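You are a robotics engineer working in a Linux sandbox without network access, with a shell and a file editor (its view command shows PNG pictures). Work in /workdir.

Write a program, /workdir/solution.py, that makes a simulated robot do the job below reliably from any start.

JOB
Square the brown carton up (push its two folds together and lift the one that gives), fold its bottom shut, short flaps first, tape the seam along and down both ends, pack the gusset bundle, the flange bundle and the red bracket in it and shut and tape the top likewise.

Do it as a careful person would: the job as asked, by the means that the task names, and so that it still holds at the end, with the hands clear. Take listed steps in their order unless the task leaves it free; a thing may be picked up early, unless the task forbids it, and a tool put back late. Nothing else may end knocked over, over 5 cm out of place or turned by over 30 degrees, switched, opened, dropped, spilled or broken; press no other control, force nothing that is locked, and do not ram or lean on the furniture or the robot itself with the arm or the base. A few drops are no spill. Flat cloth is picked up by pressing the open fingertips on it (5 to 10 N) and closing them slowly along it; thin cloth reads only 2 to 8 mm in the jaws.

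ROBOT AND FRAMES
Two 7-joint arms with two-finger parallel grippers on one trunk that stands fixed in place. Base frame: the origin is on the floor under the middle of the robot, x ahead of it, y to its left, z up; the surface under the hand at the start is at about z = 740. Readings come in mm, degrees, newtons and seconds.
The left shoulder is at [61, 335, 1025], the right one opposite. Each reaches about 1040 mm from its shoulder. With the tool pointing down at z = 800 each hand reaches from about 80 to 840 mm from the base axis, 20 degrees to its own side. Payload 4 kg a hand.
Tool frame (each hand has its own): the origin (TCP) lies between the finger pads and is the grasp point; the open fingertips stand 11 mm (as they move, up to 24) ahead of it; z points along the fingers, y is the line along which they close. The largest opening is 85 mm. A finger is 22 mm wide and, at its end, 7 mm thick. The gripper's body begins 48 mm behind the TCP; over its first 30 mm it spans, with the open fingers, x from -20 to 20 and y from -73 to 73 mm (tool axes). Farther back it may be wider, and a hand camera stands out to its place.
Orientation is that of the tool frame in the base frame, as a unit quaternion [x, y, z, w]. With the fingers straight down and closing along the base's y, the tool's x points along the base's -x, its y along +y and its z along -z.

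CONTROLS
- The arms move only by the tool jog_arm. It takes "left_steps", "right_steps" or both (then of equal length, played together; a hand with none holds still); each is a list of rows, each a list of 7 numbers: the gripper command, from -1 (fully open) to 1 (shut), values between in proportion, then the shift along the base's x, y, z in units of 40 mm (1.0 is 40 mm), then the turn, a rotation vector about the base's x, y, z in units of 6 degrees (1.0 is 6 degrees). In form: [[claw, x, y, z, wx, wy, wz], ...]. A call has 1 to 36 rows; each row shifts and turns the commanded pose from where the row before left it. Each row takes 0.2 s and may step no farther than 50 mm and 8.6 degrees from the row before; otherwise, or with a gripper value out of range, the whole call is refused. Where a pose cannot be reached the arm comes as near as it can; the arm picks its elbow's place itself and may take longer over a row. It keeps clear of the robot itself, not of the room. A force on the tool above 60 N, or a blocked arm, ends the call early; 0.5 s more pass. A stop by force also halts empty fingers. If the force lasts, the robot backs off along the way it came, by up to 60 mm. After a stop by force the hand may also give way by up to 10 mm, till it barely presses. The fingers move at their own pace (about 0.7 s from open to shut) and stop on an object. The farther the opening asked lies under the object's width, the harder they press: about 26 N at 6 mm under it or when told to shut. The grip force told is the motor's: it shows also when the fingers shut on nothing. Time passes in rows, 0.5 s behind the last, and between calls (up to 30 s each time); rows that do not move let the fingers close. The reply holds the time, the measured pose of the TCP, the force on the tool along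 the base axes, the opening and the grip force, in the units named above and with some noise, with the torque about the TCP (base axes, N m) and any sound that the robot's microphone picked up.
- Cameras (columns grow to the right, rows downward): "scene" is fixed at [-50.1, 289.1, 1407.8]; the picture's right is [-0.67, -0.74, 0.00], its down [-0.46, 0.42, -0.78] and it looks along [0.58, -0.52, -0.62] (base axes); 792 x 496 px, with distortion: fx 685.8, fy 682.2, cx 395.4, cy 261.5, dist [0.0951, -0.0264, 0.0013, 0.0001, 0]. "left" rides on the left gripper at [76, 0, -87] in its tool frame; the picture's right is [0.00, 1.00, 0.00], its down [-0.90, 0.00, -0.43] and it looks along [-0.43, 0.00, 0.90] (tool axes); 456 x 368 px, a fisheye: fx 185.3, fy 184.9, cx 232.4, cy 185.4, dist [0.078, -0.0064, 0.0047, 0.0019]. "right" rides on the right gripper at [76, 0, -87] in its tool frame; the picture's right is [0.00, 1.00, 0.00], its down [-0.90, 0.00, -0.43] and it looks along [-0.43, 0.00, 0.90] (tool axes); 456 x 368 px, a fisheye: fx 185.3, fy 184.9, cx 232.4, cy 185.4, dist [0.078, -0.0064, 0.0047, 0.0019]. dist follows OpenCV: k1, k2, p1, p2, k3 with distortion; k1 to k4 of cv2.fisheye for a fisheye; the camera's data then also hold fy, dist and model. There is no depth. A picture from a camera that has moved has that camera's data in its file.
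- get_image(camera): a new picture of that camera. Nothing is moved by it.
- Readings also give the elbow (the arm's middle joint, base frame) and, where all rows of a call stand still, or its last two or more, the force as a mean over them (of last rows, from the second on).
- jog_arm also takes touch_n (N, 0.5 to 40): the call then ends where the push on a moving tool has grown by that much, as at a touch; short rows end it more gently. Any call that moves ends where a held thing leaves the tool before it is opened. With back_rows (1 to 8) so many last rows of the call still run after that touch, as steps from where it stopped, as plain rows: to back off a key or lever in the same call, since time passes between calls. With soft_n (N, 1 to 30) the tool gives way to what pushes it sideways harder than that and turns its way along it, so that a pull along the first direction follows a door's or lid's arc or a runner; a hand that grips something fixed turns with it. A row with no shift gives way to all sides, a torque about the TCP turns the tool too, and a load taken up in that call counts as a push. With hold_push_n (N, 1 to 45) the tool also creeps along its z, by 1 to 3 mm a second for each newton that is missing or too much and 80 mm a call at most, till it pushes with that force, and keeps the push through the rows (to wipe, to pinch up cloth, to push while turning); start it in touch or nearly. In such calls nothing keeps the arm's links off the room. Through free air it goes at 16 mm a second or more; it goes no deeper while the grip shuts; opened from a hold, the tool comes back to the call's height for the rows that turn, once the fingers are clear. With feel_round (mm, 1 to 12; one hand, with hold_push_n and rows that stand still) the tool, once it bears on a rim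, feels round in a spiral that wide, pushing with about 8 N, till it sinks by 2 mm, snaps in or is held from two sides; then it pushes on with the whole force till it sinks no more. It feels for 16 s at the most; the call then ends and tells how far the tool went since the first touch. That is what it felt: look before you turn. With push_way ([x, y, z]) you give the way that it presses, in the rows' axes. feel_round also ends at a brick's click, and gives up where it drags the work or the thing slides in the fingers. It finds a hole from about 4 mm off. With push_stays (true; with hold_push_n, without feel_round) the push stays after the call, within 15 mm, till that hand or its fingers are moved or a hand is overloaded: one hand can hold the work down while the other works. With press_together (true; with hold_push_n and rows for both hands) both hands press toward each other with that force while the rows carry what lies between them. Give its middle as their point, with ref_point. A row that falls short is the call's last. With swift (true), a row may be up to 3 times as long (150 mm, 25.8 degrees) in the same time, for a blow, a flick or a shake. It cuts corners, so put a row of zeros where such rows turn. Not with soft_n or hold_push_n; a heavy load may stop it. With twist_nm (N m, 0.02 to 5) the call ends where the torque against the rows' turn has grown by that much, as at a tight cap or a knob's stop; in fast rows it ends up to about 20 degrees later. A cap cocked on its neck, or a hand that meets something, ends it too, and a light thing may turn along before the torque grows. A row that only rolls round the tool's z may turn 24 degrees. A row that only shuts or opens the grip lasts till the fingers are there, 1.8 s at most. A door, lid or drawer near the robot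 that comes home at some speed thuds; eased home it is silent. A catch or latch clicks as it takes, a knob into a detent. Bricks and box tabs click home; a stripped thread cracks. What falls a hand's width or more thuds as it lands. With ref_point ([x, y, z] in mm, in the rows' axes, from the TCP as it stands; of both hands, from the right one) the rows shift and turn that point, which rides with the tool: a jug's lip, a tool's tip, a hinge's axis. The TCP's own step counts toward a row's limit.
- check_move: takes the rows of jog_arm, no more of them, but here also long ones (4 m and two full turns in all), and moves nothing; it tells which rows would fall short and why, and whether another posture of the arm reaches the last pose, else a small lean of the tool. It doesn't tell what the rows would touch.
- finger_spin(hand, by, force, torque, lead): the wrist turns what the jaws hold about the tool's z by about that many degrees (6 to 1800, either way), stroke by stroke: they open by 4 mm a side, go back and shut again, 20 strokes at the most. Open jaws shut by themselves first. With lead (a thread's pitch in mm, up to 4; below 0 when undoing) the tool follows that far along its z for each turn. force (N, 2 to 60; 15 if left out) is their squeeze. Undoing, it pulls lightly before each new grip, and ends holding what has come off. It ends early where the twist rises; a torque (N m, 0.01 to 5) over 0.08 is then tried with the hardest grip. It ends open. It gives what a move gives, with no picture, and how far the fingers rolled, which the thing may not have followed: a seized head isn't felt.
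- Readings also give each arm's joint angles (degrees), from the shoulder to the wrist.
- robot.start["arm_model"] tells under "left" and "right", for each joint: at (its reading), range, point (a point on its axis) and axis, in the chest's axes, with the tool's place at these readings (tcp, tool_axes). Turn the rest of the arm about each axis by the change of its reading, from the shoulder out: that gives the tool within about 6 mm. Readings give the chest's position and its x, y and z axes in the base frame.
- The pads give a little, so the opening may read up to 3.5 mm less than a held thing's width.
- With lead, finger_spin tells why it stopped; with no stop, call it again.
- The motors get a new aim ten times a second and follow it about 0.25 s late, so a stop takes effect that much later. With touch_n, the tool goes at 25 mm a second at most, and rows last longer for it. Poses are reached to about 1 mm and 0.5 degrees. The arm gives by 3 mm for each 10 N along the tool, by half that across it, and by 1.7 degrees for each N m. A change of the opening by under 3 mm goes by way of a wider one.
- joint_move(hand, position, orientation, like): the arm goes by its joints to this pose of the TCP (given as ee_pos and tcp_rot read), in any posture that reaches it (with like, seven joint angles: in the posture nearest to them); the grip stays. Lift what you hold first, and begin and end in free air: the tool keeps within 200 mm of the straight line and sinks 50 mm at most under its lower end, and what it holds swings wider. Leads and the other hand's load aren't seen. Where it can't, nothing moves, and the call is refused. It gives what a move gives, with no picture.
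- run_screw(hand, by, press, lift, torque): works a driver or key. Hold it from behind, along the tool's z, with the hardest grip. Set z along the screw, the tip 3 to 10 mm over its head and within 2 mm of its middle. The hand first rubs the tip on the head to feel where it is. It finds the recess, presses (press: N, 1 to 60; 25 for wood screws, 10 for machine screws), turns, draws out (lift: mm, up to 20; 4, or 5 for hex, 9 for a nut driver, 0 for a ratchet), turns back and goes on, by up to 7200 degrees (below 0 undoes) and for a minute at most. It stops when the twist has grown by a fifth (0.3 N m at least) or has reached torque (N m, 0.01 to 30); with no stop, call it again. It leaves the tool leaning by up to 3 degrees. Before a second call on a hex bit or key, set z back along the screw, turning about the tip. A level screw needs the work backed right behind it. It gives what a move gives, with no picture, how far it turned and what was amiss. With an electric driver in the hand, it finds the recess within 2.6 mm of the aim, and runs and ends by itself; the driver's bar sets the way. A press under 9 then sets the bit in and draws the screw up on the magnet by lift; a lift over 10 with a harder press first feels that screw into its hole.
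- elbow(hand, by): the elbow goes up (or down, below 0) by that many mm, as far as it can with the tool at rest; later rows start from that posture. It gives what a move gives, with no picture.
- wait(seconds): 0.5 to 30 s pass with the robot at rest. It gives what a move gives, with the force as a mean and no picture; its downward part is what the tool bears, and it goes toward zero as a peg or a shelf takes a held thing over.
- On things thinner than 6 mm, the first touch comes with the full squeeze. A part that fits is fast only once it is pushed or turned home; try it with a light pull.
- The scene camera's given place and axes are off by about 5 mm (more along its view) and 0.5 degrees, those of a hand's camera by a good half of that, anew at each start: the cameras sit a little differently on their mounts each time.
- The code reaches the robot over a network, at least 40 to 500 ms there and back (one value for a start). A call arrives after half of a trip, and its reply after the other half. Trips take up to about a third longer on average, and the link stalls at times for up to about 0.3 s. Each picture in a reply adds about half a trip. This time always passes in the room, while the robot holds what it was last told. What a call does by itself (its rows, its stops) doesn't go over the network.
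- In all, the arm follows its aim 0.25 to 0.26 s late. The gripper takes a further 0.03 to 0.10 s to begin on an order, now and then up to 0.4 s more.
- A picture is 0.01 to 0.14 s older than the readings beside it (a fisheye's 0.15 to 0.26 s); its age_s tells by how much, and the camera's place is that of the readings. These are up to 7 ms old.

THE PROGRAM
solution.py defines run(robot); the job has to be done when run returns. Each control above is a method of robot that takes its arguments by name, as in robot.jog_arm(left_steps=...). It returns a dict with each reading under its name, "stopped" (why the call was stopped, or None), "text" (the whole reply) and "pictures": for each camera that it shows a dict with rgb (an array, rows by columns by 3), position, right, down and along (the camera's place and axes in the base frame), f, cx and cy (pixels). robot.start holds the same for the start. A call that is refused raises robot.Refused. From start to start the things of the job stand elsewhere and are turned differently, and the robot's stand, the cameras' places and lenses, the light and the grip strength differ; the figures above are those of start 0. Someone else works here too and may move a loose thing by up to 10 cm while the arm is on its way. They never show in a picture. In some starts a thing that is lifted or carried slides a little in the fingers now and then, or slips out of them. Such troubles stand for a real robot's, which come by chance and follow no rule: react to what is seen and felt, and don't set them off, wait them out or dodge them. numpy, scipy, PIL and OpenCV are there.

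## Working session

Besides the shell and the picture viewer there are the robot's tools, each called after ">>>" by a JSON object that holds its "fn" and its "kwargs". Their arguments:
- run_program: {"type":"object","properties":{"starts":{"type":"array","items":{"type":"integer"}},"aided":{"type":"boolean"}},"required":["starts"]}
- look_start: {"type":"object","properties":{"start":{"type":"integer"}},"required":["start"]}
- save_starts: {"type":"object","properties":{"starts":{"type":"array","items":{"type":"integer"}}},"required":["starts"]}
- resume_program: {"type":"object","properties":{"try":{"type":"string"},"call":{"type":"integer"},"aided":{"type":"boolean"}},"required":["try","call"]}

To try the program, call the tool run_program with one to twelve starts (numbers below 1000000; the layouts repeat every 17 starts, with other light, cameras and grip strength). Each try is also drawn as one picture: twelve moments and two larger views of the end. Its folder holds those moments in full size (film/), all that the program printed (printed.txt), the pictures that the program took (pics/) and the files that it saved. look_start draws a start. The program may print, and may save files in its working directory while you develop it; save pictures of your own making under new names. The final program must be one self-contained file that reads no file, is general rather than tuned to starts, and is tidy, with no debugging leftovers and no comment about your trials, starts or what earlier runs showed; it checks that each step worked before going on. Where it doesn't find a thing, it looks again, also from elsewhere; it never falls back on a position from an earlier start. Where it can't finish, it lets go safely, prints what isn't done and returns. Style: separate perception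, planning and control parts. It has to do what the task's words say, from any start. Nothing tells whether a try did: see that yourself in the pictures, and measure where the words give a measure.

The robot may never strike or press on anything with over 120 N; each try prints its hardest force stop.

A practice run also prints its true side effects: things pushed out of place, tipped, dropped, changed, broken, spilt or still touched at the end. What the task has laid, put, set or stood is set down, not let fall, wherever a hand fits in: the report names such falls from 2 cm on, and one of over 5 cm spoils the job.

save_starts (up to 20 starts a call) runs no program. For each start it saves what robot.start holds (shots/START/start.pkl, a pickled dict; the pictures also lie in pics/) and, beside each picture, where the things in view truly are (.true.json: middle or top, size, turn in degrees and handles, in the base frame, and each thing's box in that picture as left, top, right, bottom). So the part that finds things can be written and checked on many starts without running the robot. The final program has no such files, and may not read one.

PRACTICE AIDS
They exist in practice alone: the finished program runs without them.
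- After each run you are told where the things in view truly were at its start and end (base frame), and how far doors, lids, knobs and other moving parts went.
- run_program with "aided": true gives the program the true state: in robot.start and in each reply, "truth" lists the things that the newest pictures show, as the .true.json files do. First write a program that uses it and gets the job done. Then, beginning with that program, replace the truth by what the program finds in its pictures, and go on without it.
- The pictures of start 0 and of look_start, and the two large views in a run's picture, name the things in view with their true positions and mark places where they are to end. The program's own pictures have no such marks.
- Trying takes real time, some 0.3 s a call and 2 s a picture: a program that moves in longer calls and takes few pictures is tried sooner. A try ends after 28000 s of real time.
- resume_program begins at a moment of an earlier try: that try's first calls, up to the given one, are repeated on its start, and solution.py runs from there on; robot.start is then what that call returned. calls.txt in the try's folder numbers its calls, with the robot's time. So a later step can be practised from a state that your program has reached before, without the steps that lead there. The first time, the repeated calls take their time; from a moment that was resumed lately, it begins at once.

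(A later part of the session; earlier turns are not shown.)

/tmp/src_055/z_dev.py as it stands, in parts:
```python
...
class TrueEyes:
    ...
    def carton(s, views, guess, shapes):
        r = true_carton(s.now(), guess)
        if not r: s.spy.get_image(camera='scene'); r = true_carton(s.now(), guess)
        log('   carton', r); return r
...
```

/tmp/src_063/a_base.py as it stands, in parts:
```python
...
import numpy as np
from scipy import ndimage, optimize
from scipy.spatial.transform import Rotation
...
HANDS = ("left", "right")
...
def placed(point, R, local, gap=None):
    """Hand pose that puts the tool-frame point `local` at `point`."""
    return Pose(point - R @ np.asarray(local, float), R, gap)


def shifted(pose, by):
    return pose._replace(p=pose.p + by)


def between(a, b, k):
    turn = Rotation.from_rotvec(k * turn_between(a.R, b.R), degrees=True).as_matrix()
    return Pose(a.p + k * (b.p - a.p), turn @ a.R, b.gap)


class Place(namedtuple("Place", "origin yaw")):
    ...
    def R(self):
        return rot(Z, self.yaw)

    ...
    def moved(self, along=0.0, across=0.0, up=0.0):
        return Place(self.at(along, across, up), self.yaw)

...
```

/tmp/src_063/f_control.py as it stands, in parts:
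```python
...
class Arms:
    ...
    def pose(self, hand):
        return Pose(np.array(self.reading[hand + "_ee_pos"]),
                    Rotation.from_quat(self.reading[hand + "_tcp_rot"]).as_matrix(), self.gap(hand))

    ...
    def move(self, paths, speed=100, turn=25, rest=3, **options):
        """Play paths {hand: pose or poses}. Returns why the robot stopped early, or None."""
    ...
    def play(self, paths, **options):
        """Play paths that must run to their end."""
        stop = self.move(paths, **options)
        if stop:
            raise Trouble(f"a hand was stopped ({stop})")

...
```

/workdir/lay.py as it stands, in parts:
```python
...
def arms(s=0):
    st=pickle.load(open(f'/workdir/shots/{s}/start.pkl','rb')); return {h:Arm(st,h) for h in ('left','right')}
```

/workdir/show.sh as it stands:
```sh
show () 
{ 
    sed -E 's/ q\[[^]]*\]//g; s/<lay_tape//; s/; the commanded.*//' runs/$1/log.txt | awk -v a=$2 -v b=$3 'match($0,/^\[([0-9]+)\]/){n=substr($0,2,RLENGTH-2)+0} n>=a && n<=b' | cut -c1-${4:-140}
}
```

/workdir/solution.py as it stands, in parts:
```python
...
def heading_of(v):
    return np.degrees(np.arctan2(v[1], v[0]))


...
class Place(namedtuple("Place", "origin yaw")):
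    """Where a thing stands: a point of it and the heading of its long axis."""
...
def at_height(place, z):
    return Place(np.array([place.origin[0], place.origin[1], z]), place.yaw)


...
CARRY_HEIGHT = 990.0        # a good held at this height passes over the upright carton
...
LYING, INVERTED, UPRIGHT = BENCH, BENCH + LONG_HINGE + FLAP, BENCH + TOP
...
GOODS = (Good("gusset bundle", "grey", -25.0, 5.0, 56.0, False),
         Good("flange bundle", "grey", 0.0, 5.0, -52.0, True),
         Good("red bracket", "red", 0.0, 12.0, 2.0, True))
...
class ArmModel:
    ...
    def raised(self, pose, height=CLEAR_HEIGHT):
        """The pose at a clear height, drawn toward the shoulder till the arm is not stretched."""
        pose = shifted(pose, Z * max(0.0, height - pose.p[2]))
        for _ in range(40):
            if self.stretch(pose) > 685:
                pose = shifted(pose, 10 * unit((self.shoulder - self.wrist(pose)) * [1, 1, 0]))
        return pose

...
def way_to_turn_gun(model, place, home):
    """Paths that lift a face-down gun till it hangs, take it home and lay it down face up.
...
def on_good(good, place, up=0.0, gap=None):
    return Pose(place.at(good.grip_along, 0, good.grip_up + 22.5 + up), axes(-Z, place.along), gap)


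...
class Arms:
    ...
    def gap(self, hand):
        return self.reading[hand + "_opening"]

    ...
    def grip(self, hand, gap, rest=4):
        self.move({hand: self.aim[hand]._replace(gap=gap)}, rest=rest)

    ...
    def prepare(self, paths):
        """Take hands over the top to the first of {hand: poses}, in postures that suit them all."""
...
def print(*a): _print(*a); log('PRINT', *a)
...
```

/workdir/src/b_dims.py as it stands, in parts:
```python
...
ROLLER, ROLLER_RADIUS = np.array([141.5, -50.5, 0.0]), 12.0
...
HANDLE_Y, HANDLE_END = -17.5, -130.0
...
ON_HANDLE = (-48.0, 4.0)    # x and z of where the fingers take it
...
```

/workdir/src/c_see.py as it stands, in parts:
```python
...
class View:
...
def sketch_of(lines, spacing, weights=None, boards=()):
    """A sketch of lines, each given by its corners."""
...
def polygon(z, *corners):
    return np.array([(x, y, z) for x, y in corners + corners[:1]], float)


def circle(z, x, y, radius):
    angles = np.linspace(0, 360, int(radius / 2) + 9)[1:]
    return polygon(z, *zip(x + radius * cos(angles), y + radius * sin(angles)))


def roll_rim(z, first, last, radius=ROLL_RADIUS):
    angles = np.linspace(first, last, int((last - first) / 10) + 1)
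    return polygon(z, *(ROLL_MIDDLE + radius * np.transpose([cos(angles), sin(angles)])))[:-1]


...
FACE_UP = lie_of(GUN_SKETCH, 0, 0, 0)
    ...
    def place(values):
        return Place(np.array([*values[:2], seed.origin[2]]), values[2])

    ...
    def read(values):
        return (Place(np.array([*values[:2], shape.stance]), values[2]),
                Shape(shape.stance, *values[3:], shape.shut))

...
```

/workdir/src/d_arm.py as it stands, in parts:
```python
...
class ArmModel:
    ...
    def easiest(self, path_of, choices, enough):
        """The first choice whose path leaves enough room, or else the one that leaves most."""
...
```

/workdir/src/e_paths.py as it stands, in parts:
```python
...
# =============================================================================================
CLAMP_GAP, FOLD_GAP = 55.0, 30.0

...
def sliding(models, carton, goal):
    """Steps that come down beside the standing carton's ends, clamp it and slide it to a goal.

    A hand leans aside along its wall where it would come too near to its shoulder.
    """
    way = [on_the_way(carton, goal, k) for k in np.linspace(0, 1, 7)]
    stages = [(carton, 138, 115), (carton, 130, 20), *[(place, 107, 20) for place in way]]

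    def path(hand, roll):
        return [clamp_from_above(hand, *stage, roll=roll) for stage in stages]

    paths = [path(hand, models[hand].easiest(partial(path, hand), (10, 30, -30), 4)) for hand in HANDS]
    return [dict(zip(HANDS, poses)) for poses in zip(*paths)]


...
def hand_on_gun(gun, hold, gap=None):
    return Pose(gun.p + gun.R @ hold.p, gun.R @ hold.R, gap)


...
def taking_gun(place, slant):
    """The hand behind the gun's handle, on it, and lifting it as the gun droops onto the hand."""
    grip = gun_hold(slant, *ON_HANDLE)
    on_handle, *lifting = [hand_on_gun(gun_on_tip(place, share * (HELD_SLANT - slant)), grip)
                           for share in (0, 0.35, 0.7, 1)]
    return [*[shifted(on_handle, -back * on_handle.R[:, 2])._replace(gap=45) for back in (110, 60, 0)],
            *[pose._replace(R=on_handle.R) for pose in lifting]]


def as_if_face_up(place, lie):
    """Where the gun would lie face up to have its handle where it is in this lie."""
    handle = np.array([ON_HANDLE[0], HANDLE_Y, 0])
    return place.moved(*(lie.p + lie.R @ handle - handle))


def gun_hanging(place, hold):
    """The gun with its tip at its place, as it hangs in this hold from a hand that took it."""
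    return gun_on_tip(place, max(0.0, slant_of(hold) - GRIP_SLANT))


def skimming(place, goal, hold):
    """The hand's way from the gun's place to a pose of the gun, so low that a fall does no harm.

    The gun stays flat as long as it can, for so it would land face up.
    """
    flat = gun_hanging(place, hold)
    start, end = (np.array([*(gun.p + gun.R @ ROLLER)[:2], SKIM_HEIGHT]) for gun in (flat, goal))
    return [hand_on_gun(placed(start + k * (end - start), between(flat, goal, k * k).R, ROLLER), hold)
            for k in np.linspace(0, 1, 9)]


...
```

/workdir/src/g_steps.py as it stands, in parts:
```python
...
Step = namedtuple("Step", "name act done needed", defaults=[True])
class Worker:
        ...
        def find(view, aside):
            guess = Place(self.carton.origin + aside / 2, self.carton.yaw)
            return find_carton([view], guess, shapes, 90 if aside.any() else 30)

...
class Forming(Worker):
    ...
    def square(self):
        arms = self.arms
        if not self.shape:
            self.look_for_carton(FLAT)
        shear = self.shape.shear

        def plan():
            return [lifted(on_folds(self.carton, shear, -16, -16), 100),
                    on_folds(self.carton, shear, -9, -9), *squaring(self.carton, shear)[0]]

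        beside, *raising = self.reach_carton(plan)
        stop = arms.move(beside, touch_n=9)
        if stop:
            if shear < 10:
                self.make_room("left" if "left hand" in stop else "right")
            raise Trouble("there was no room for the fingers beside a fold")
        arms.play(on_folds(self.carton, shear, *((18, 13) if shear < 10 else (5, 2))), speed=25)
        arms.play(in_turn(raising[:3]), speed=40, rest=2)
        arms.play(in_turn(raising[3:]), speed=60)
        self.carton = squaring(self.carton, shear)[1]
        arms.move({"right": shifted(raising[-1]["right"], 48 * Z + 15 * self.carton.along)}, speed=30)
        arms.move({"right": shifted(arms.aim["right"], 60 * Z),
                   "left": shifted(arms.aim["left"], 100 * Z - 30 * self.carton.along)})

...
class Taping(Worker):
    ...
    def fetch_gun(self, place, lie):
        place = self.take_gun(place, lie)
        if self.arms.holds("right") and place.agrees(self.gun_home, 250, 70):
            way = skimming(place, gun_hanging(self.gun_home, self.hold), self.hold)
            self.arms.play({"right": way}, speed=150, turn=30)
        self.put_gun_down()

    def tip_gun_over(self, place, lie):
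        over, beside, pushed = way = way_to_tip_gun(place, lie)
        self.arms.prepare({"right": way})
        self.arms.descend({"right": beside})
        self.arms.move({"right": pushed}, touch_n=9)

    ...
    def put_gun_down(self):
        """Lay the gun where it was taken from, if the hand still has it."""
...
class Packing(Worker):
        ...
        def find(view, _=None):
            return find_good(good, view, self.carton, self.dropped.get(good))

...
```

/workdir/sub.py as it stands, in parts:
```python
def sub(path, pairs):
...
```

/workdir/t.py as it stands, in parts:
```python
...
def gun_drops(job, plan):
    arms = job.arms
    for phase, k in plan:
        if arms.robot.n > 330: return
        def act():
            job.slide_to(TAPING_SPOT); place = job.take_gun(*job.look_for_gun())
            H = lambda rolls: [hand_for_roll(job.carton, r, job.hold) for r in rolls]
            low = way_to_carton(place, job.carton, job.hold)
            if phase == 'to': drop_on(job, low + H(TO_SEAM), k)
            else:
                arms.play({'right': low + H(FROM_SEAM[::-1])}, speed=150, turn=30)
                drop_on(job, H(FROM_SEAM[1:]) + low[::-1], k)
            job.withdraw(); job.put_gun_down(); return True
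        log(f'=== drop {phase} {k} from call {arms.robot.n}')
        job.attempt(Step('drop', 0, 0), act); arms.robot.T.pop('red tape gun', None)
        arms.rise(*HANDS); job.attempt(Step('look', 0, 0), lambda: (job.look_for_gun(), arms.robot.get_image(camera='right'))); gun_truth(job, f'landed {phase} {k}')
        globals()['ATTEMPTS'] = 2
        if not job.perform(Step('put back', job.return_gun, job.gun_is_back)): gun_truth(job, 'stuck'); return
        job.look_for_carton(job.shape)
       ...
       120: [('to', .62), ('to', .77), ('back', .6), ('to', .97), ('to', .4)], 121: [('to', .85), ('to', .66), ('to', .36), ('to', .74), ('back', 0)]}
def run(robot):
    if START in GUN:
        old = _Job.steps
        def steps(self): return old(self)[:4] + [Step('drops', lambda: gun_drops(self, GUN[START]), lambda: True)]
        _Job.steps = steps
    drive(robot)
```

```bash
cd /workdir && . show.sh; show 064_start123 14 60 210; echo; show 064_start122 14 36 210
```

```text
[14] square 52s | l [426 -169 763] F[-2.1 4.7 -4.3] g30/0 | r [485 -306 887] F[4.9 -5.1 19.4] g30/0 
[15] square 55s | r [490 -313 925] F[0.7 0.8 -1.3] g30/0 
[16] square 58s | l [414 -143 865] F[-0.1 0.7 -0.6] g30/0 | r [489 -314 985] F[0.1 -0.4 -0.1] g30/0 
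[17] search<look_for_carton 60s | l [417 -143 1071] F[-1.2 0.2 -0.7] g30/0 | r [489 -313 1074] F[-0.3 0.3 -0.2] g30/0 
[18] search<look_for_carton 66s | l [400 146 1074] F[0. 0.6 -1. ] g30/0 | r [444 -313 1074] F[0.6 0. 0.3] g84/0 
   @19 carton [[0.91]] [ 486 -301  740] -66.8 [78  0  0  0]  ERR [-9  3  0] 0.2 [81  0  0]
=== step 1 stand it bottom up from call 19
[20] reach_carton<carry joint_move 78s | l [428 -164 1075] F[0.6 -0.7 0.5] g30/0 
[21] reach_carton<carry 81s | l [428 -164 1075] F[-0.4 0. 0.3] g55/0 | r [548 -462 1074] F[0.9 0. 1.1] g55/0 
[22] reach_carton<carry 83s | l [426 -164 941] F[0.1 0.3 1.2] g55/0 | r [556 -467 942] F[0.2 0.1 0. ] g55/0 
   @24 carton [[0.95]] [ 486 -307  740] -66.3 [79  0  0  0]  ERR [-3  1  0] 0.7 [81  0  0]
[25] reach_carton<carry 86s | l [426 -169 942] F[-0.4 0.3 -1.1] g55/0 | r [558 -471 942] F[0.2 0.4 -0.9] g55/0 
[26] clamp<carry 92s | l [429 -176 827] F[0.5 0.4 -0.1] g55/0 | r [555 -462 825] F[-0.1 0.1 -0.5] g55/0 
[27] clamp<carry 95s | l [438 -198 827] F[-6.1 12.7 3.7] g56/3 | r [546 -444 828] F[6.8 -13.2 -0.6] g56/3 
[28] carry<stand_up 102s | l [440 -67 884] F[-0.8 2.8 1. ] g57/0 | r [440 -322 884] F[-0.5 -3.9 1.3] g55/1 
[29] carry<stand_up 104s | l [440 -67 869] F[-0.4 2.4 1.4] g58/0 | r [440 -324 868] F[-0.3 -3.4 -0.1] g55/1 !! stopped in row 7 (left hand): the force on the tool changed by as much as was asked
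[30] let_go<carry 106s | l [440 -44 869] F[0.3 -0.2 -0.4] g56/0 | r [440 -347 868] F[-1.3 -0.6 0.7] g55/0 
[31] let_go<carry 108s | l [439 -24 1000] F[0.4 0. 0.3] g56/0 | r [442 -365 996] F[-0.3 0.4 0. ] g55/0 
[32] search<look_for_carton 109s | l [441 -25 1077] F[0.1 -0.2 0.1] g56/0 | r [442 -365 1075] F[-0.1 -1.5 0.4] g55/0 
[33] search<look_for_carton joint_move 116s | l [400 145 1074] F[0.2 -0.5 -0.3] g56/0 
[34] search<look_for_carton joint_move 123s | r [398 -211 1075] F[-0.7 0. 0.1] g55/0 
[35] search<look_for_carton 125s | l [400 145 1075] F[-0.1 0. 0.1] g56/0 | r [398 -211 1075] F[-0.6 -0.6 0.6] g84/0 
   @36 carton [[0.92, 0.51]] [ 447 -164  740] -84.4 [74  0  0  0]  ERR [-3  1  0] -0.4 [74  0  0]
PRINT Not yet done: stand it bottom up.
=== step 1 stand it bottom up from call 36
[37] reach_carton<carry joint_move 131s | l [432 -21 1075] F[0.2 0.2 -0.3] g56/0 
[38] reach_carton<carry 135s | l [432 -21 1075] F[0.9 0. 0.5] g56/0 | r [466 -348 1074] F[0.2 -0.6 -0.4] g55/0 
[39] reach_carton<carry 137s | l [432 -19 942] F[0.2 -0.8 0.4] g56/0 | r [464 -348 940] F[0.3 -0.7 -1.2] g55/0 
   @41 carton [[0.96]] [ 446 -164  740] -84.2 [73  0  0  0]  ERR [-3  1  0] -0.2 [74  0  0]
[42] reach_carton<carry 140s | l [432 -21 941] F[0.4 -1.5 0.2] g56/0 | r [465 -349 940] F[-0.1 0.3 -0.5] g55/0 
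[43] clamp<carry 146s | l [432 -30 826] F[-0.4 0.3 0.1] g56/0 | r [464 -342 826] F[-0.4 -0.1 0.2] g55/0 
[44] clamp<carry 148s | l [437 -52 825] F[-2.1 12.8 2.6] g56/2 | r [465 -320 826] F[1.6 -13.6 0.3] g56/2 
[45] carry<stand_up 155s | l [444 -62 883] F[-0.2 11.4 -1.1] g56/3 | r [442 -328 883] F[0.5 -11.1 0.3] g56/3 
[46] carry<stand_up 158s | l [443 -62 864] F[-1.7 2. 0.9] g55/0 | r [442 -329 864] F[1.2 -1.5 -0.3] g55/0 !! stopped in row 9 (left hand): the force on the tool changed by as much as was asked
[47] let_go<carry 160s | l [442 -38 864] F[-0.1 -0.3 0.4] g55/0 | r [442 -353 863] F[0.3 -0.7 -0.2] g55/0 
[48] let_go<carry 162s | l [444 -17 993] F[-0.6 -0.4 0.2] g55/0 | r [441 -372 994] F[-0.2 -0.5 -0.4] g55/0 
[49] search<look_for_carton 163s | l [444 -17 1074] F[-0.1 -0.6 0. ] g55/0 | r [441 -370 1075] F[0.3 -0.3 -0.6] g55/0 
[50] search<look_for_carton 171s | l [403 130 1074] F[0.7 0.7 -0.1] g55/0 | r [402 -222 1075] F[-0.4 0.9 -0.2] g85/0 
[51] search<look_for_carton 173s | l [400 143 1074] F[0.5 -0.4 -0.1] g55/0 | r [399 -209 1075] F[-0.1 0.5 0.5] g85/0 
   @52 carton [[0.87]] [ 452 -193  864] -90.4 [92  1  1  0]  ERR [-2  2  0] -0.4 [89  0  1]
=== step 2 fold the short bottom flaps from call 52
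[53] reach_carton<fold 179s | l [455 -43 1075] F[0. 0.4 0.2] g0/28 | r [450 -346 1075] F[0.1 -0.6 0.3] g0/30 
[54] reach_carton<fold 180s | l [454 -42 1074] F[1.2 0.3 1.2] g0/27 | r [449 -346 1073] F[0.2 0. -0.3] g0/30 
   @56 carton [[0.94]] [ 451 -195  864] -89.8 [88  2  1  0]  ERR [0 1 0] 0.2 [89  0  1]
[57] reach_carton<fold 184s | l [452 -44 1073] F[0.5 -0.2 0.5] g0/28 | r [450 -347 1073] F[-0.2 -0.1 0. ] g0/30 
[58] fold<fold_short 190s | l [452 -44 978] F[0.3 0.3 -0.1] g0/28 | r [448 -345 977] F[-0.5 -0.2 0.2] g0/30 
[59] fold<fold_short 195s | l [452 -113 883] F[-1.6 -2.3 1.2] g0/27 | r [450 -278 883] F[-0.3 3.2 0.1] g0/27 
[60] fold<fold_short wait 216s | l [452 -113 883] F[-0.1 -1.9 0. ] g0/27 | r [450 -278 883] F[-0.1 2.3 -0.8] g0/28 

[14] square 50s | r [349 -280 925] F[-0.5 -0.4 -0.7] g30/0 
[15] square 52s | l [420 -110 865] F[-0.4 0.5 0.3] g30/0 | r [349 -280 985] F[1.1 0.1 0.2] g30/0 
[16] search<look_for_carton 54s | l [419 -109 1075] F[-0.7 0.2 -0.4] g30/0 | r [349 -280 1074] F[-0.4 -0.6 0.4] g30/0 
[17] search<look_for_carton joint_move 62s | r [375 -274 1075] F[0.4 -0.2 -0.5] g30/0 
[18] search<look_for_carton 66s | l [401 144 1076] F[0.2 0.6 0.4] g30/0 | r [374 -274 1075] F[-0.6 -0.7 0.1] g85/0 
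   @19 carton [[0.94]] [ 352 -279  740] -112.0 [81  0  0  0]  ERR [-1  1  0] 0.0 [81  0  0]
=== step 1 stand it bottom up from call 19
[20] reach_carton<carry joint_move 72s | l [410 -137 1075] F[0. 0.8 -1.5] g30/0 
[21] reach_carton<carry joint_move 76s | r [287 -442 1075] F[-0.3 0.3 0.5] g86/0 
[22] reach_carton<carry 77s | l [410 -137 1075] F[0.1 -1.2 -0.7] g55/0 | r [287 -442 1075] F[0.3 0. -0.5] g55/0 
[23] reach_carton<carry 79s | l [409 -137 942] F[-0.2 0.3 0.6] g55/0 | r [287 -442 943] F[-0.4 0.2 0.3] g55/0 
   @25 carton [[0.94]] [ 353 -276  740] -111.8 [79  0  0  0]  ERR [-4  0  0] 0.2 [81  0  0]
[26] reach_carton<carry 83s | l [409 -136 942] F[0.2 0.5 -0.1] g55/0 | r [287 -442 943] F[0. 0.2 0. ] g55/0 
[27] clamp<carry 89s | l [406 -142 827] F[0.5 -0.5 0.8] g55/0 | r [289 -434 827] F[0.1 -0.5 0.7] g55/0 
[28] clamp<carry 91s | l [401 -164 827] F[3.4 11.8 1.1] g56/2 | r [300 -413 827] F[-6. -12.1 0.8] g56/2 
[29] carry<stand_up 99s | l [442 -62 882] F[-0.1 13.5 -0.4] g57/3 | r [441 -328 884] F[-0.2 -11.9 -0.2] g56/3 
[30] carry<stand_up 101s | l [442 -62 862] F[0.1 1.9 -1. ] g55/0 | r [441 -329 864] F[-0.1 -2.2 0.6] g55/1 !! stopped in row 9 (right hand): the force on the tool changed by as much as was asked
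[31] let_go<carry 103s | l [442 -38 863] F[0.8 0.4 0.2] g55/0 | r [441 -353 864] F[-0.3 1.1 -0.1] g55/0 
[32] let_go<carry 105s | l [442 -17 992] F[-0.2 0.1 0.3] g55/0 | r [441 -372 995] F[-0.4 -0.3 -0.3] g54/0 
[33] search<look_for_carton 106s | l [441 -18 1074] F[-0.8 0.4 -0.3] g55/0 | r [442 -373 1076] F[0.3 0.7 -0.7] g54/0 
[34] search<look_for_carton 114s | l [404 133 1076] F[-0.4 -0.7 -0.2] g55/0 | r [402 -222 1076] F[0. -0.1 -0.4] g85/0 
[35] search<look_for_carton 116s | l [400 146 1075] F[0.1 -0.1 -0.8] g55/0 | r [398 -209 1075] F[-0.8 0.6 0.3] g85/0 
   @36 carton [[0.86]] [ 453 -195  864] -90.2 [89  0  1  0]  ERR [0 3 0] -0.2 [89  0  0]
=== step 2 fold the short bottom flaps from call 36
```

```bash
cd /workdir && cp -r src /tmp/src_064 && python3 - <<'E'
from sub import sub
sub('src/e_paths.py',[
('''    return [*[shifted(on_handle, -back * on_handle.R[:, 2])._replace(gap=45) for back in (110, 60, 0)],
            *[pose._replace(R=on_handle.R) for pose in lifting]]
''','''    coming = [shifted(on_handle, -back * on_handle.R[:, 2]) for back in (110, 60, 0)]
    return ([pose._replace(gap=GUN_GAP) for pose in coming]
            + [pose._replace(R=on_handle.R) for pose in lifting])
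'''),
(('def as_if_face_up(place, lie):','def gun_hanging'),'''def as_if_face_up(place, lie):
    """Where a gun that lay face up would be taken just as this one is to be taken.

    In the other lies the plate is in the fingers' way, so they go farther back on the handle.
    """
    usual = np.array([ON_HANDLE[0], HANDLE_Y, 0])
    along, across, up = lie.p + lie.R @ (usual if lie is FACE_UP else usual - 24 * X) - usual
    return place.moved(along, across, max(up, -7))


'''),
('CLAMP_GAP, FOLD_GAP = 55.0, 30.0','CLAMP_GAP, FOLD_GAP, GUN_GAP = 55.0, 30.0, 58.0'),
('''    paths = [path(hand, models[hand].easiest(partial(path, hand), (10, 30, -30), 4)) for hand in HANDS]
''','''    paths = [path(hand, models[hand].easiest(partial(path, hand), (10, 30, -30), 4))
             for hand in HANDS]
'''),
('''    return [hand_on_gun(placed(start + k * (end - start), between(flat, goal, k * k).R, ROLLER), hold)
            for k in np.linspace(0, 1, 9)]
''','''    guns = [placed(start + k * (end - start), between(flat, goal, k * k).R, ROLLER)
            for k in np.linspace(0, 1, 9)]
    return [hand_on_gun(gun, hold) for gun in guns]
'''),
])
sub('src/g_steps.py',[
('''            self.arms.play({"right": way}, speed=150, turn=30)
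        self.put_gun_down()''','''            self.arms.move({"right": way}, speed=150, turn=30)
        self.put_gun_down()'''),
])
E
grep -n '"right", 45\|gap=55' src/*.py; awk 'length>100{print FILENAME": "FNR": "$0}' src/[a-y]_*.py; cat src/z_dev.py; which pyflakes pylint flake8; python3 -c "import pyflakes"
```

```text
src/g_steps.py:285:        arms.prepare({"right": [shifted(on_end, 90 * Z)._replace(gap=55), on_end, *lifting,
src/g_steps.py:298:        arms.grip("right", 45)
src/g_steps.py:328:        self.arms.grip("right", 45)
src/g_steps.py:359:        arms.grip("right", 45)
src/c_see.py: 193: GUN_SKETCH = sketch_of([roll_rim(24, 0, 360, 37.2), roll_rim(24, 0, 360), circle(26, 142.4, -50, 12),
src/c_see.py: 214:         sketch_of([np.array([(-40, y, 6), (-14, y, 36), (14, y, 36), (40, y, 6)]) for y in (-23, 23)]
src/c_see.py: 369:     spreads = [20, 20, 10, 3 if shape.shear > 8 else 0.01, *[0.1 if shape.stance == LYING else 8] * 2]
src/g_steps.py: 22:         """Look down at a point, then at points beside it, till find(view, aside) gives something."""
src/g_steps.py: 72:         self.carton = at_height(Place((left + right) / 2, heading_of(right - left)), self.shape.stance)
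src/g_steps.py: 114:         arms.move({"right": shifted(raising[-1]["right"], 48 * Z + 15 * self.carton.along)}, speed=30)
src/g_steps.py: 284:         (on_end, *lifting), flight, laying = way_to_turn_gun(arms.model["right"], place, self.gun_home)
src/g_steps.py: 296:             arms.move({"right": [shifted(pose, min(0.0, height - pose.p[2]) * Z) for pose in laying]},
src/g_steps.py: 502:         arms.move({"left": [on_good(good, seen, 50), model.raised(on_good(good, seen), CARRY_HEIGHT)]})
src/g_steps.py: 514:             arms.move({"left": shifted(arms.aim["left"], Z)._replace(gap=arms.gap("left") + 11)}, rest=4)
src/g_steps.py: 528:                 *[Step(f"pack the {good.name}", partial(self.pack, good), partial(self.is_packed, good))


# ======================================= DEV ==================================================
import pickle, os, glob, sys, traceback, time
np.set_printoptions(precision=1, suppress=True, linewidth=200)
_LOG = open('log.txt', 'a')
def log(*a): _LOG.write(" ".join(map(str, a)) + "\n"); _LOG.flush()
_print = print
def print(*a): _print(*a); log('PRINT', *a)
def _pack(v):
    if isinstance(v, tuple): return ('T', type(v).__name__, tuple(v))
    if isinstance(v, dict): return ('D', [(_pack(k), _pack(x)) for k, x in v.items()])
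    return ('V', v)
def _unpack(v):
    return globals()[v[1]](*v[2]) if v[0] == 'T' else {_unpack(k): _unpack(x) for k, x in v[1]} if v[0] == 'D' else v[1]
class Spy:
    def __init__(s, robot, n=0):
        s.r = robot; s.Refused = robot.Refused; s.start = dict(robot.start); s.n = n; s.T = {}; s.job = None; s.fresh = {}; s.tag = ''
        s.truth(s.start); os.makedirs('st', exist_ok=True); os.makedirs('ds', exist_ok=True)
    def truth(s, r):
        if r.get('truth'): s.fresh = {t['name'].replace('brown carton ', ''): t for t in r['truth']}; s.T.update(s.fresh)
    def save(s):
        j = s.job
        if j: pickle.dump((_pack({k: v for k, v in vars(j.arms).items() if k in ('aim', 'mount_error', 'emptied_over')}), _pack({k: v for k, v in vars(j).items() if k not in ("arms", "steps")})), open(f'st/{s.n}.pkl', 'wb'))
    def __getattr__(s, name):
        def call(**kw):
            s.save()
            try: r = getattr(s.r, name)(**kw)
            except s.Refused as e: log('REFUSED', name, e); raise
            s.n += 1; s.truth(r)
            names = []; f = sys._getframe(1)
            while f:
                if (hasattr(_Job, f.f_code.co_name) and f.f_code.co_name not in ('attempt', 'perform')) or f.f_code.co_name == 'press': names.append(f.f_code.co_name)
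                f = f.f_back
            s.tag = '<'.join(names[:2])
            if name == 'get_image':
                h = kw['camera']; pic = dict(r['pictures'][h]); rgb = pic.pop('rgb'); cv2.imwrite(f'ds/{s.n}.png', np.ascontiguousarray(rgb[..., ::-1])); j = s.job
                pickle.dump(dict(pic=pic, camera=h, tag='<'.join(names), truth=s.fresh, hand=tuple(j.arms.pose(h)), error=j.arms.mount_error[h],
                                 carton=tuple(j.carton), shape=j.shape and tuple(j.shape)), open(f'ds/{s.n}.pkl', 'wb'))
                return r
            hs = [h for h in HANDS if h + '_steps' in kw or kw.get('hand') == h] or HANDS
            msg = f"[{s.n}] {s.tag}{'' if name=='jog_arm' else ' '+name} {r['t']:.0f}s"
            for h in hs: msg += f" | {h[0]} {np.array(r[h+'_ee_pos']).round().astype(int)} F{np.array(r[h+'_force'])} g{r[h+'_opening']:.0f}/{r[h+'_gripper_force']:.0f} q{np.array(r[h+'_joint angles']).round().astype(int)}"
            head = ' / '.join(l for l in r['text'].split('\n') if l and not l.startswith(('t: ', 'left_', 'right_', 'chest', 'truth', 'left joints', 'right joints', 'stops so far')))[:130]
            log(' '.join(msg.split()).replace('[ ', '['), ('!! ' + head) if head else '')
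            return r
        return call
def true_carton(T, guess):
    P = lambda k, f='centre': np.array(T[k][f], float)
    shear = next((v for v in (T.get('left wall', {}).get('now'), T.get('right wall', {}).get('now'), 180 - T['back wall']['now'] if 'back wall' in T else None) if v is not None), None)
    if 'brown carton' not in T: return None
    b = T['brown carton']; yaw = nearest_turn(b['yaw'], guess.yaw, 180)
    if b['tilt'] < 45: return Place(np.array([*b['centre'][:2], BENCH]), yaw), Shape(LYING, 2.0 if shear is None else shear)
    z = b['centre'][2]; end = 'bottom' if z > 830 else 'top'
    sh = 90.0 if shear is None else shear
    if end == 'top': sh = 180 - sh
    o = P('brown carton') + (heading(yaw + 90) * 77 + heading(yaw) * 75 * cos(sh)) * (1 if end == 'bottom' else -1)
    if 'left wall' in T and 'right wall' in T: o = (P('left wall') + P('right wall')) / 2
    ang = lambda ks: (lambda v: float(np.mean(v)) if v else None)([T[f'{k} {end} flap']['now'] for k in ks if f'{k} {end} flap' in T])
    s, l = ang(('left', 'right')), ang(('front', 'back')); st = INVERTED if end == 'bottom' else UPRIGHT
    return Place(np.array([*o[:2], st]), yaw), Shape(st, sh, 90.0 if s is None else s, 0.0 if l is None else l, bool(l and l > 80))
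def true_hold(g, hand):
    o = hand.R.T @ (np.array(g['centre']) - hand.p); h = hand.R.T @ (np.array(g['handles'][0]) - hand.p); d = o - h
    b = np.degrees(np.arctan2(d[2], d[0])); p = -gun_hold(b, 0, 0).R @ o
    return b, p
def _pl(p): return p and f'{p.origin.round().astype(int)} {p.yaw:.1f}'
def watch(spy):
    G = globals(); old = {k: G[k] for k in ('sure_of', 'find_carton', 'find_gun', 'find_gun_again', 'find_hold', 'find_good', 'area_packed', 'tape_contrasts')}; S = []
    def sure_of(fits, least): S.append([round(float(f[0]), 2) for f in sorted(fits, key=lambda f: -f[0])[:2]]); return old['sure_of'](fits, least)
    def err(p, q): return f' ERR {q.local(p.origin).round().astype(int)} {nearest_turn(p.yaw - q.yaw, 0, 180):.1f}' if p else f' TRUE {_pl(q)}'
    def thing(name): g = spy.fresh.get(name); return g and Place(np.array(g['centre'], float), g['yaw'])
    def find_carton(views, guess, shapes, *a):
        S.clear(); r = old['find_carton'](views, guess, shapes, *a); t = true_carton(spy.fresh, r[0] if r else guess)
        log(f'   @{spy.n} carton', S, r and _pl(r[0]), r and np.round(r[1][1:]).astype(int), (err(r and r[0], t[0]) + f' {np.round(t[1][1:4]).astype(int)}') if t else ''); return r
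    def gun_log(name, *a):
        S.clear(); r = old[name](*a); t = thing('red tape gun')
        log(f'   @{spy.n} {name}', S, r and (_pl(r[0]), 'lie', [i for i, l in enumerate(GUN_LIES) if l is r[1]]), err(r and r[0], t) + f" tilt {spy.fresh['red tape gun']['tilt']}" if t else ''); return r
    find_gun, find_gun_again = partial(gun_log, 'find_gun'), partial(gun_log, 'find_gun_again')
    def find_hold(view):
        S.clear(); r = old['find_hold'](view); g = spy.fresh.get('red tape gun')
        log(f'   @{spy.n} hold', S, r and (round(float(slant_of(r)), 1), r.p), ('TRUE %.1f %s' % true_hold(g, view.hand)) if g else ''); return r
    def find_good(good, *a):
        S.clear(); r = old['find_good'](good, *a); t = thing(good.name); log(f'   @{spy.n} {good.name}', S, _pl(r), err(r, t) + f" tilt {spy.fresh[good.name]['tilt']}" if t else ''); return r
    def area_packed(*a): r = old['area_packed'](*a); log(f'   @{spy.n} area', a[0], round(r)); return r
    def tape_contrasts(*a):
        r = old['tape_contrasts'](*a)
        if sys._getframe(1).f_code.co_name == 'is_taped': log(f'   @{spy.n} tape', (r * 100).round().astype(int))
        return r
    G.update({k: v for k, v in locals().items() if k in old})
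_Job = Job
def drive(robot, src=None, n=0, first=0, last=99):
    """Run steps first..last, optionally resuming from call n of run src."""
    spy = Spy(robot, n)
    if src:
        S = pickle.load(open('/workdir/shots/0/start.pkl', 'rb')); spy.start.setdefault('arm_model', S['arm_model']); spy.start['pictures'] = S['pictures']
        globals()['mount_error'] = lambda *a: np.zeros(3)
    job = _Job(spy); spy.job = job; watch(spy); log('mount', job.arms.mount_error)
    if src:
        a, j = pickle.load(open(glob.glob(f'/workdir/runs/{src}/st/{n}.pkl')[0], 'rb'))
        vars(job.arms).update(_unpack(a)); vars(job).update(_unpack(j))
    steps = job.steps()
    def wrap(i, step):
        def go():
            log(f'=== step {i} {step.name} from call {spy.n}'); step.act()
        return step._replace(act=go)
    job.steps = lambda: [wrap(i, s) for i, s in enumerate(steps) if first <= i <= last]
    class J(_Job):
        def __new__(cls, robot): return job
    globals()['Job'] = J
    try: _run(spy)
    except Exception: log(traceback.format_exc()); raise
    finally: spy.save(); globals()['Job'] = _Job
_run = runwhich: no pyflakes in (/usr/local/sbin:/usr/local/bin:/usr/sbin:/usr/bin:/sbin:/bin)
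which: no pylint in (/usr/local/sbin:/usr/local/bin:/usr/sbin:/usr/bin:/sbin:/bin)
which: no flake8 in (/usr/local/sbin:/usr/local/bin:/usr/sbin:/usr/bin:/sbin:/bin)
Traceback (most recent call last):
  File "<string>", line 1, in <module>
    import pyflakes
ModuleNotFoundError: No module named 'pyflakes'
```

```bash
cd /workdir && python3 - <<'E'
from sub import sub
sub('src/c_see.py',[
('''GUN_SKETCH = sketch_of([roll_rim(24, 0, 360, 37.2), roll_rim(24, 0, 360), circle(26, 142.4, -50, 12),
                        polygon(9.5, (-154, -28.3), (-21, -28.3), (-21, -6.7), (-154, -6.7))], 6)
''','''GUN_SKETCH = sketch_of([roll_rim(24, 0, 360, 37.2), roll_rim(24, 0, 360),
                        circle(26, 142.4, -50, 12),
                        polygon(9.5, (-154, -28.3), (-21, -28.3), (-21, -6.7), (-154, -6.7))], 6)
'''),
('''        sketch_of([np.array([(-40, y, 6), (-14, y, 36), (14, y, 36), (40, y, 6)]) for y in (-23, 23)]
''','''        sketch_of([np.array([(-40, y, 6), (-14, y, 36), (14, y, 36), (40, y, 6)])
                   for y in (-23, 23)]
'''),
('''    spreads = [20, 20, 10, 3 if shape.shear > 8 else 0.01, *[0.1 if shape.stance == LYING else 8] * 2]
''','''    flap_spread = 0.1 if shape.stance == LYING else 8
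    spreads = [20, 20, 10, 3 if shape.shear > 8 else 0.01, flap_spread, flap_spread]
'''),
])
sub('src/g_steps.py',[
('"""Look down at a point, then at points beside it, till find(view, aside) gives something."""','"""Look down at a point, then at points beside it, till find(view, aside) succeeds."""'),
('''        self.carton = at_height(Place((left + right) / 2, heading_of(right - left)), self.shape.stance)
''','''        between_hands = Place((left + right) / 2, heading_of(right - left))
        self.carton = at_height(between_hands, self.shape.stance)
'''),
('''        arms.move({"right": shifted(raising[-1]["right"], 48 * Z + 15 * self.carton.along)}, speed=30)
        arms.move({"right": shifted(arms.aim["right"], 60 * Z),
''','''        off_fold = shifted(raising[-1]["right"], 48 * Z + 15 * self.carton.along)
        arms.move({"right": off_fold}, speed=30)
        arms.move({"right": shifted(arms.aim["right"], 60 * Z),
'''),
('''        arms = self.arms
        (on_end, *lifting), flight, laying = way_to_turn_gun(arms.model["right"], place, self.gun_home)
        arms.prepare({"right": [shifted(on_end, 90 * Z)._replace(gap=55), on_end, *lifting,
''','''        arms, model = self.arms, self.arms.model["right"]
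        (on_end, *lifting), flight, laying = way_to_turn_gun(model, place, self.gun_home)
        arms.prepare({"right": [shifted(on_end, 90 * Z)._replace(gap=GUN_GAP), on_end, *lifting,
'''),
('''            arms.move({"right": [shifted(pose, min(0.0, height - pose.p[2]) * Z) for pose in laying]},
                      speed=60)
        arms.grip("right", 45)
''','''            laying = [shifted(pose, min(0.0, height - pose.p[2]) * Z) for pose in laying]
            arms.move({"right": laying}, speed=60)
        arms.grip("right", GUN_GAP)
'''),
('''        self.arms.grip("right", 45)
        raise''','''        self.arms.grip("right", GUN_GAP)
        raise'''),
('''        arms.grip("right", 45)
        self.hold,''','''        arms.grip("right", GUN_GAP)
        self.hold,'''),
('''        arms.move({"left": [on_good(good, seen, 50), model.raised(on_good(good, seen), CARRY_HEIGHT)]})
''','''        arms.move({"left": [on_good(good, seen, 50),
                            model.raised(on_good(good, seen), CARRY_HEIGHT)]})
'''),
('''            arms.move({"left": shifted(arms.aim["left"], Z)._replace(gap=arms.gap("left") + 11)}, rest=4)
''','''            letting_go = shifted(arms.aim["left"], Z)._replace(gap=arms.gap("left") + 11)
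            arms.move({"left": letting_go}, rest=4)
'''),
('''                *[Step(f"pack the {good.name}", partial(self.pack, good), partial(self.is_packed, good))
                  for good in GOODS],
''','''                *[Step(f"pack the {good.name}", partial(self.pack, good),
                       partial(self.is_packed, good)) for good in GOODS],
'''),
])
E
awk 'length>100{print FILENAME": "FNR": "$0}' src/[a-y]_*.py; ./build.sh; python3 - <<'E'
import ast,collections
src=open('/workdir/solution.py').read(); t=ast.parse(src)
defs=collections.defaultdict(list); uses=collections.Counter()
for n in ast.walk(t):
    if isinstance(n,(ast.FunctionDef,ast.ClassDef)): defs[n.name].append(n.lineno)
    elif isinstance(n,ast.Name):
        if isinstance(n.ctx,ast.Store): defs[n.id].append(n.lineno)
        else: uses[n.id]+=1
    elif isinstance(n,ast.Attribute):
        if isinstance(n.ctx,ast.Store): defs[n.attr].append(n.lineno)
        else: uses[n.attr]+=1
    elif isinstance(n,ast.alias): defs[n.asname or n.name].append(0)
print([(k,v) for k,v in defs.items() if not uses[k]])
# unused locals / params per function
for f in ast.walk(t):
    if isinstance(f,ast.FunctionDef):
        st={n.id for n in ast.walk(f) if isinstance(n,ast.Name) and isinstance(n.ctx,ast.Store)}|{a.arg for a in f.args.args}
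        ld={n.id for n in ast.walk(f) if isinstance(n,ast.Name) and isinstance(n.ctx,ast.Load)}
        u=st-ld-{'_','self'}
        if u: print(f.name,f.lineno,u)
E
```

```text
[('optimize', [0]), ('_', [726, 774, 1248, 1406, 1593, 1678, 1736, 1842, 1908, 1341, 1666, 1728, 1819, 234, 241, 476, 476, 744])]
scan 462 {'score'}
tip_gun_over 1631 {'over'}
```

```bash
cd /workdir && python3 - <<'E'
from sub import sub
sub('src/a_base.py',[('from scipy import ndimage, optimize','from scipy import ndimage')])
sub('src/g_steps.py',[('        over, beside, pushed = way','        _, beside, pushed = way')])
s=open('t.py').read()
i=s.index('GUN = {'); j=s.index('def run(robot)')
s=s[:i]+'''GUN = {126: [('to', 1), ('to', .75), ('to', .97)], 127: [('to', 1), ('to', .8), ('back', .62)],
       128: [('to', .97), ('to', .66), ('to', 1)], 129: [('to', .95), ('back', .66), ('to', .78)],
       130: [('to', .77), ('to', 1), ('to', .68)], 131: [('to', .68), ('to', 1), ('to', .83)],
       132: [('to', .74), ('to', .98), ('back', .6)], 133: [('back', .66), ('to', 1), ('to', .72)],
       134: [('to', 1), ('to', .7), ('to', .92)], 135: [('to', .8), ('to', 1), ('back', .7)]}
'''+s[j:]
s=s.replace("globals()['ATTEMPTS'] = 2","globals()['ATTEMPTS'] = 3").replace("arms.robot.n > 330","arms.robot.n > 270")
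open('t.py','w').write(s)
E
./build.sh t.py && ./fakeall.sh 0 3 2>&1 | grep "^#"
```

```text
#0 19 The carton is packed, shut and t cpu 13 
#3 16 The carton is packed, shut and t cpu 12 
```

>>> {"fn": "run_program", "kwargs": {"starts": [126,127,128,129,130,131,132,133,134,135], "aided": true}}

```text
start 126: the program ran to its end; ended at 743 s after 280 calls; force stops 0; side effects: none; picture: runs/065_start126/film.png
truly, at the start (base frame, mm): brown carton middle [493.0, -79.0, 742.0], turned -66.0 degrees; gusset bundle middle [508.0, 214.0, 754.0], turned -106.0 degrees; brown carton inside top [455.0, -97.0, 818.0], turned -66.0 degrees; flange bundle middle [599.0, 189.0, 757.0], turned -106.0 degrees; red bracket middle [691.0, 163.0, 763.0], turned -106.0 degrees; brown carton back wall middle [555.0, -216.0, 751.0], turned to 178.0 degrees (shut 90.0, open 0.0); brown carton back bottom flap middle [477.0, -251.0, 751.0], turned to 0.0 degrees (shut 90.0, open 0.0); brown carton right wall middle [570.0, -248.0, 744.0], turned to 2.0 degrees (shut 90.0, open 0.0); brown carton back top flap middle [634.0, -180.0, 751.0], turned to 0.0 degrees (shut 90.0, open 0.0); brown carton left wall middle [479.0, -47.0, 748.0], turned to 2.0 degrees (shut 90.0, open 0.0); brown carton front bottom flap middle [415.0, -115.0, 742.0], turned to 0.0 degrees (shut 90.0, open 0.0); brown carton right bottom flap middle [495.0, -282.0, 744.0], turned to -0.0 degrees (shut 90.0, open 0.0); brown carton left bottom flap middle [404.0, -81.0, 748.0], turned to 0.0 degrees (shut 90.0, open 0.0); brown carton right top flap middle [645.0, -214.0, 744.0], turned to -0.0 degrees (shut 90.0, open 0.0); brown carton front top flap middle [572.0, -44.0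, 742.0], turned to 0.0 degrees (shut 90.0, open 0.0); brown carton left top flap middle [554.0, -13.0, 748.0], turned to 0.0 degrees (shut 90.0, open 0.0)
truly, at the end (base frame, mm): brown carton middle [337.0, -186.0, 864.0], turned -149.0 degrees; gusset bundle middle [508.0, 214.0, 754.0], turned -106.0 degrees; brown carton inside top [377.0, -252.0, 906.0], turned -149.0 degrees; flange bundle middle [599.0, 189.0, 757.0], turned -106.0 degrees; red bracket middle [691.0, 163.0, 763.0], turned -106.0 degrees; brown carton left bottom flap middle [437.0, -214.0, 904.0], turned to 96.4 degrees (shut 90.0, open 0.0); brown carton left wall middle [470.0, -196.0, 864.0], turned to 87.4 degrees (shut 90.0, open 0.0); brown carton front bottom flap middle [353.0, -213.0, 935.0], turned to 53.0 degrees (shut 90.0, open 0.0); brown carton back bottom flap middle [395.0, -295.0, 935.0], turned to 53.0 degrees (shut 90.0, open 0.0); brown carton left top flap middle [470.0, -196.0, 782.0], turned to 0.4 degrees (shut 90.0, open 0.0); red tape gun middle [769.0, -22.0, 767.0], turned -110.0 degrees; green goods tray middle [599.0, 189.0, 745.0], turned -106.0 degrees; brown carton back wall middle [411.0, -321.0, 864.0], turned to 92.6 degrees (shut 90.0, open 0.0); brown carton right bottom flap middle [312.0, -293.0, 904.0], turned to 96.3 degrees (shut 90.0, open 0.0); brown carton front top flap middle [338.0, -187.0, 778.0], turned to 0.8 degrees (shut 90.0, open 0.0); brown carton back top flap middle [411.0, -321.0, 778.0], turned to 0.4 degrees (shut 90.0, open 0.0)
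truly, parts that move: brown carton back wall turns from 90 (shut) to 0 (open) degrees: 178 at the start, 45 to 178 on the way, 92.6 at the end; brown carton back bottom flap turns from 90 (shut) to 0 (open) degrees: 0 at the start, 0 to 90.5 on the way, 53 at the end; brown carton right wall turns from 90 (shut) to 0 (open) degrees: 2 at the start, 2 to 135 on the way, 87.4 at the end; brown carton back top flap turns from 90 (shut) to 0 (open) degrees: 0 at the start, -0.1 to 2.1 on the way, 0.4 at the end; brown carton left wall turns from 90 (shut) to 0 (open) degrees: 2 at the start, 2 to 135 on the way, 87.4 at the end; brown carton front bottom flap turns from 90 (shut) to 0 (open) degrees: 0 at the start, 0 to 90.5 on the way, 53 at the end; brown carton right bottom flap turns from 90 (shut) to 0 (open) degrees: -0 at the start, -0 to 158.7 on the way, 96.3 at the end; brown carton left bottom flap turns from 90 (shut) to 0 (open) degrees: 0 at the start, 0 to 159.2 on the way, 96.4 at the end
Trying to put back: the right hand cannot get to where it is needed.
Not yet done: put back.
Trying to put back: the right hand cannot get to where it is needed.
Not yet done: put back.
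Trying to put back: the right hand cannot get to where it is needed.
Not yet done: put back.
The carton is packed, shut and taped.

start 127: the program ran to its end; ended at 510 s after 204 calls; force stops 0; side effects: pc carton is still touched; picture: runs/065_start127/film.png
truly, at the start (base frame, mm): brown carton middle [501.0, -230.0, 742.0], turned -95.0 degrees; gusset bundle middle [507.0, 219.0, 754.0], turned -172.0 degrees; brown carton inside top [459.0, -226.0, 818.0], turned -95.0 degrees; flange bundle middle [521.0, 125.0, 757.0], turned -172.0 degrees; red bracket middle [534.0, 31.0, 763.0], turned -172.0 degrees; brown carton back top flap middle [574.0, -386.0, 751.0], turned to 0.0 degrees (shut 90.0, open 0.0); brown carton back wall middle [488.0, -379.0, 751.0], turned to 178.0 degrees (shut 90.0, open 0.0); red tape gun middle [498.0, -612.0, 769.0], turned 10.0 degrees; brown carton back bottom flap middle [402.0, -371.0, 751.0], turned to 0.0 degrees (shut 90.0, open 0.0); green goods tray middle [521.0, 125.0, 745.0], turned -172.0 degrees; carton leaflet middle [806.0, -333.0, 873.0], turned -85.0 degrees; brown carton front top flap middle [587.0, -237.0, 742.0], turned to 0.0 degrees (shut 90.0, open 0.0); brown carton left top flap middle [586.0, -202.0, 748.0], turned to 0.0 degrees (shut 90.0, open 0.0); brown carton left wall middle [504.0, -195.0, 748.0], turned to 2.0 degrees (shut 90.0, open 0.0); brown carton front bottom flap middle [415.0, -222.0, 742.0], turned to 0.0 degrees (shut 90.0, open 0.0); brown carton left bottom flap middle [422.0, -187.0, 748.0], turned to 0.0 degrees (shut 90.0, open 0.0)
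truly, at the end (base frame, mm): brown carton middle [139.0, -153.0, 742.0], turned -91.0 degrees; gusset bundle middle [507.0, 219.0, 754.0], turned -172.0 degrees; flange bundle middle [521.0, 125.0, 757.0], turned -172.0 degrees; red bracket middle [533.0, 32.0, 763.0], turned -173.0 degrees; red tape gun middle [519.0, -39.0, 789.0], turned -41.0 degrees; green goods tray middle [521.0, 125.0, 745.0], turned -172.0 degrees; brown carton left top flap middle [224.0, -47.0, 819.0], turned to 1.1 degrees (shut 90.0, open 0.0); brown carton back top flap middle [225.0, -161.0, 895.0], turned to -0.4 degrees (shut 90.0, open 0.0); brown carton left wall middle [142.0, -44.0, 819.0], turned to 87.4 degrees (shut 90.0, open 0.0); brown carton back wall middle [139.0, -159.0, 895.0], turned to 92.6 degrees (shut 90.0, open 0.0)
truly, parts that move: brown carton back top flap turns from 90 (shut) to 0 (open) degrees: 0 at the start, -0.5 to 2.1 on the way, -0.4 at the end; brown carton back wall turns from 90 (shut) to 0 (open) degrees: 178 at the start, 45 to 178 on the way, 92.6 at the end; brown carton back bottom flap turns from 90 (shut) to 0 (open) degrees: 0 at the start, 0 to 90.5 on the way, 52.8 at the end; brown carton front top flap turns from 90 (shut) to 0 (open) degrees: 0 at the start, 0 to 2.8 on the way, 1 at the end; brown carton left top flap turns from 90 (shut) to 0 (open) degrees: 0 at the start, 0 to 1.4 on the way, 1.1 at the end; brown carton left wall turns from 90 (shut) to 0 (open) degrees: 2 at the start, 2 to 135 on the way, 87.4 at the end; brown carton front bottom flap turns from 90 (shut) to 0 (open) degrees: 0 at the start, 0 to 90.4 on the way, 53 at the end; brown carton left bottom flap turns from 90 (shut) to 0 (open) degrees: 0 at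 the start, 0 to 156 on the way, 93.9 at the end
Trying to put back: the left hand cannot get to where it is needed.
Trying to put back: the left hand cannot get to where it is needed.
Not yet done: put back.
Trying to put back: the left hand cannot get to where it is needed.
Trying to put back: the left hand cannot get to where it is needed.
Not yet done: put back.
Trying to put back: the left hand cannot get to where it is needed.
Trying to put back: the left hand cannot get to where it is needed.
Not yet done: put back.
The carton is packed, shut and taped.

start 128: the program ran to its end; ended at 438 s after 169 calls; force stops 0; side effects: none; picture: runs/065_start128/film.png
truly, at the start (base frame, mm): brown carton middle [435.0, -123.0, 742.0], turned -110.0 degrees; gusset bundle middle [365.0, 288.0, 754.0], turned -141.0 degrees; brown carton inside top [395.0, -109.0, 818.0], turned -110.0 degrees; flange bundle middle [424.0, 215.0, 757.0], turned -141.0 degrees; red bracket middle [484.0, 141.0, 763.0], turned -141.0 degrees; brown carton back top flap middle [466.0, -293.0, 751.0], turned to 0.0 degrees (shut 90.0, open 0.0); brown carton front top flap middle [516.0, -152.0, 742.0], turned to 0.0 degrees (shut 90.0, open 0.0); brown carton left top flap middle [524.0, -118.0, 748.0], turned to 0.0 degrees (shut 90.0, open 0.0); brown carton back wall middle [384.0, -264.0, 751.0], turned to 178.0 degrees (shut 90.0, open 0.0); brown carton right top flap middle [450.0, -325.0, 744.0], turned to -0.0 degrees (shut 90.0, open 0.0); green goods tray middle [424.0, 215.0, 745.0], turned -141.0 degrees; brown carton left wall middle [446.0, -90.0, 748.0], turned to 2.0 degrees (shut 90.0, open 0.0); brown carton right wall middle [372.0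, -297.0, 744.0], turned to 2.0 degrees (shut 90.0, open 0.0); brown carton back bottom flap middle [303.0, -235.0, 751.0], turned to 0.0 degrees (shut 90.0, open 0.0); brown carton front bottom flap middle [353.0, -94.0, 742.0], turned to 0.0 degrees (shut 90.0, open 0.0); brown carton left bottom flap middle [369.0, -62.0, 748.0], turned to 0.0 degrees (shut 90.0, open 0.0)
truly, at the end (base frame, mm): brown carton middle [306.0, -213.0, 864.0], turned -140.0 degrees; gusset bundle middle [365.0, 288.0, 754.0], turned -141.0 degrees; flange bundle middle [424.0, 215.0, 757.0], turned -141.0 degrees; red bracket middle [484.0, 141.0, 763.0], turned -141.0 degrees; brown carton left wall middle [438.0, -201.0, 864.0], turned to 87.4 degrees (shut 90.0, open 0.0); brown carton left bottom flap middle [408.0, -225.0, 905.0], turned to 94.2 degrees (shut 90.0, open 0.0); green goods tray middle [424.0, 215.0, 745.0], turned -141.0 degrees; red tape gun middle [699.0, 80.0, 794.0], turned -79.0 degrees; brown carton front bottom flap middle [325.0, -236.0, 935.0], turned to 53.0 degrees (shut 90.0, open 0.0); brown carton left top flap middle [438.0, -201.0, 782.0], turned to -0.1 degrees (shut 90.0, open 0.0); carton leaflet middle [807.0, -18.0, 873.0], turned -85.0 degrees; brown carton back bottom flap middle [380.0, -311.0, 935.0], turned to 53.0 degrees (shut 90.0, open 0.0); brown carton front top flap middle [306.0, -214.0, 778.0], turned to 1.2 degrees (shut 90.0, open 0.0)
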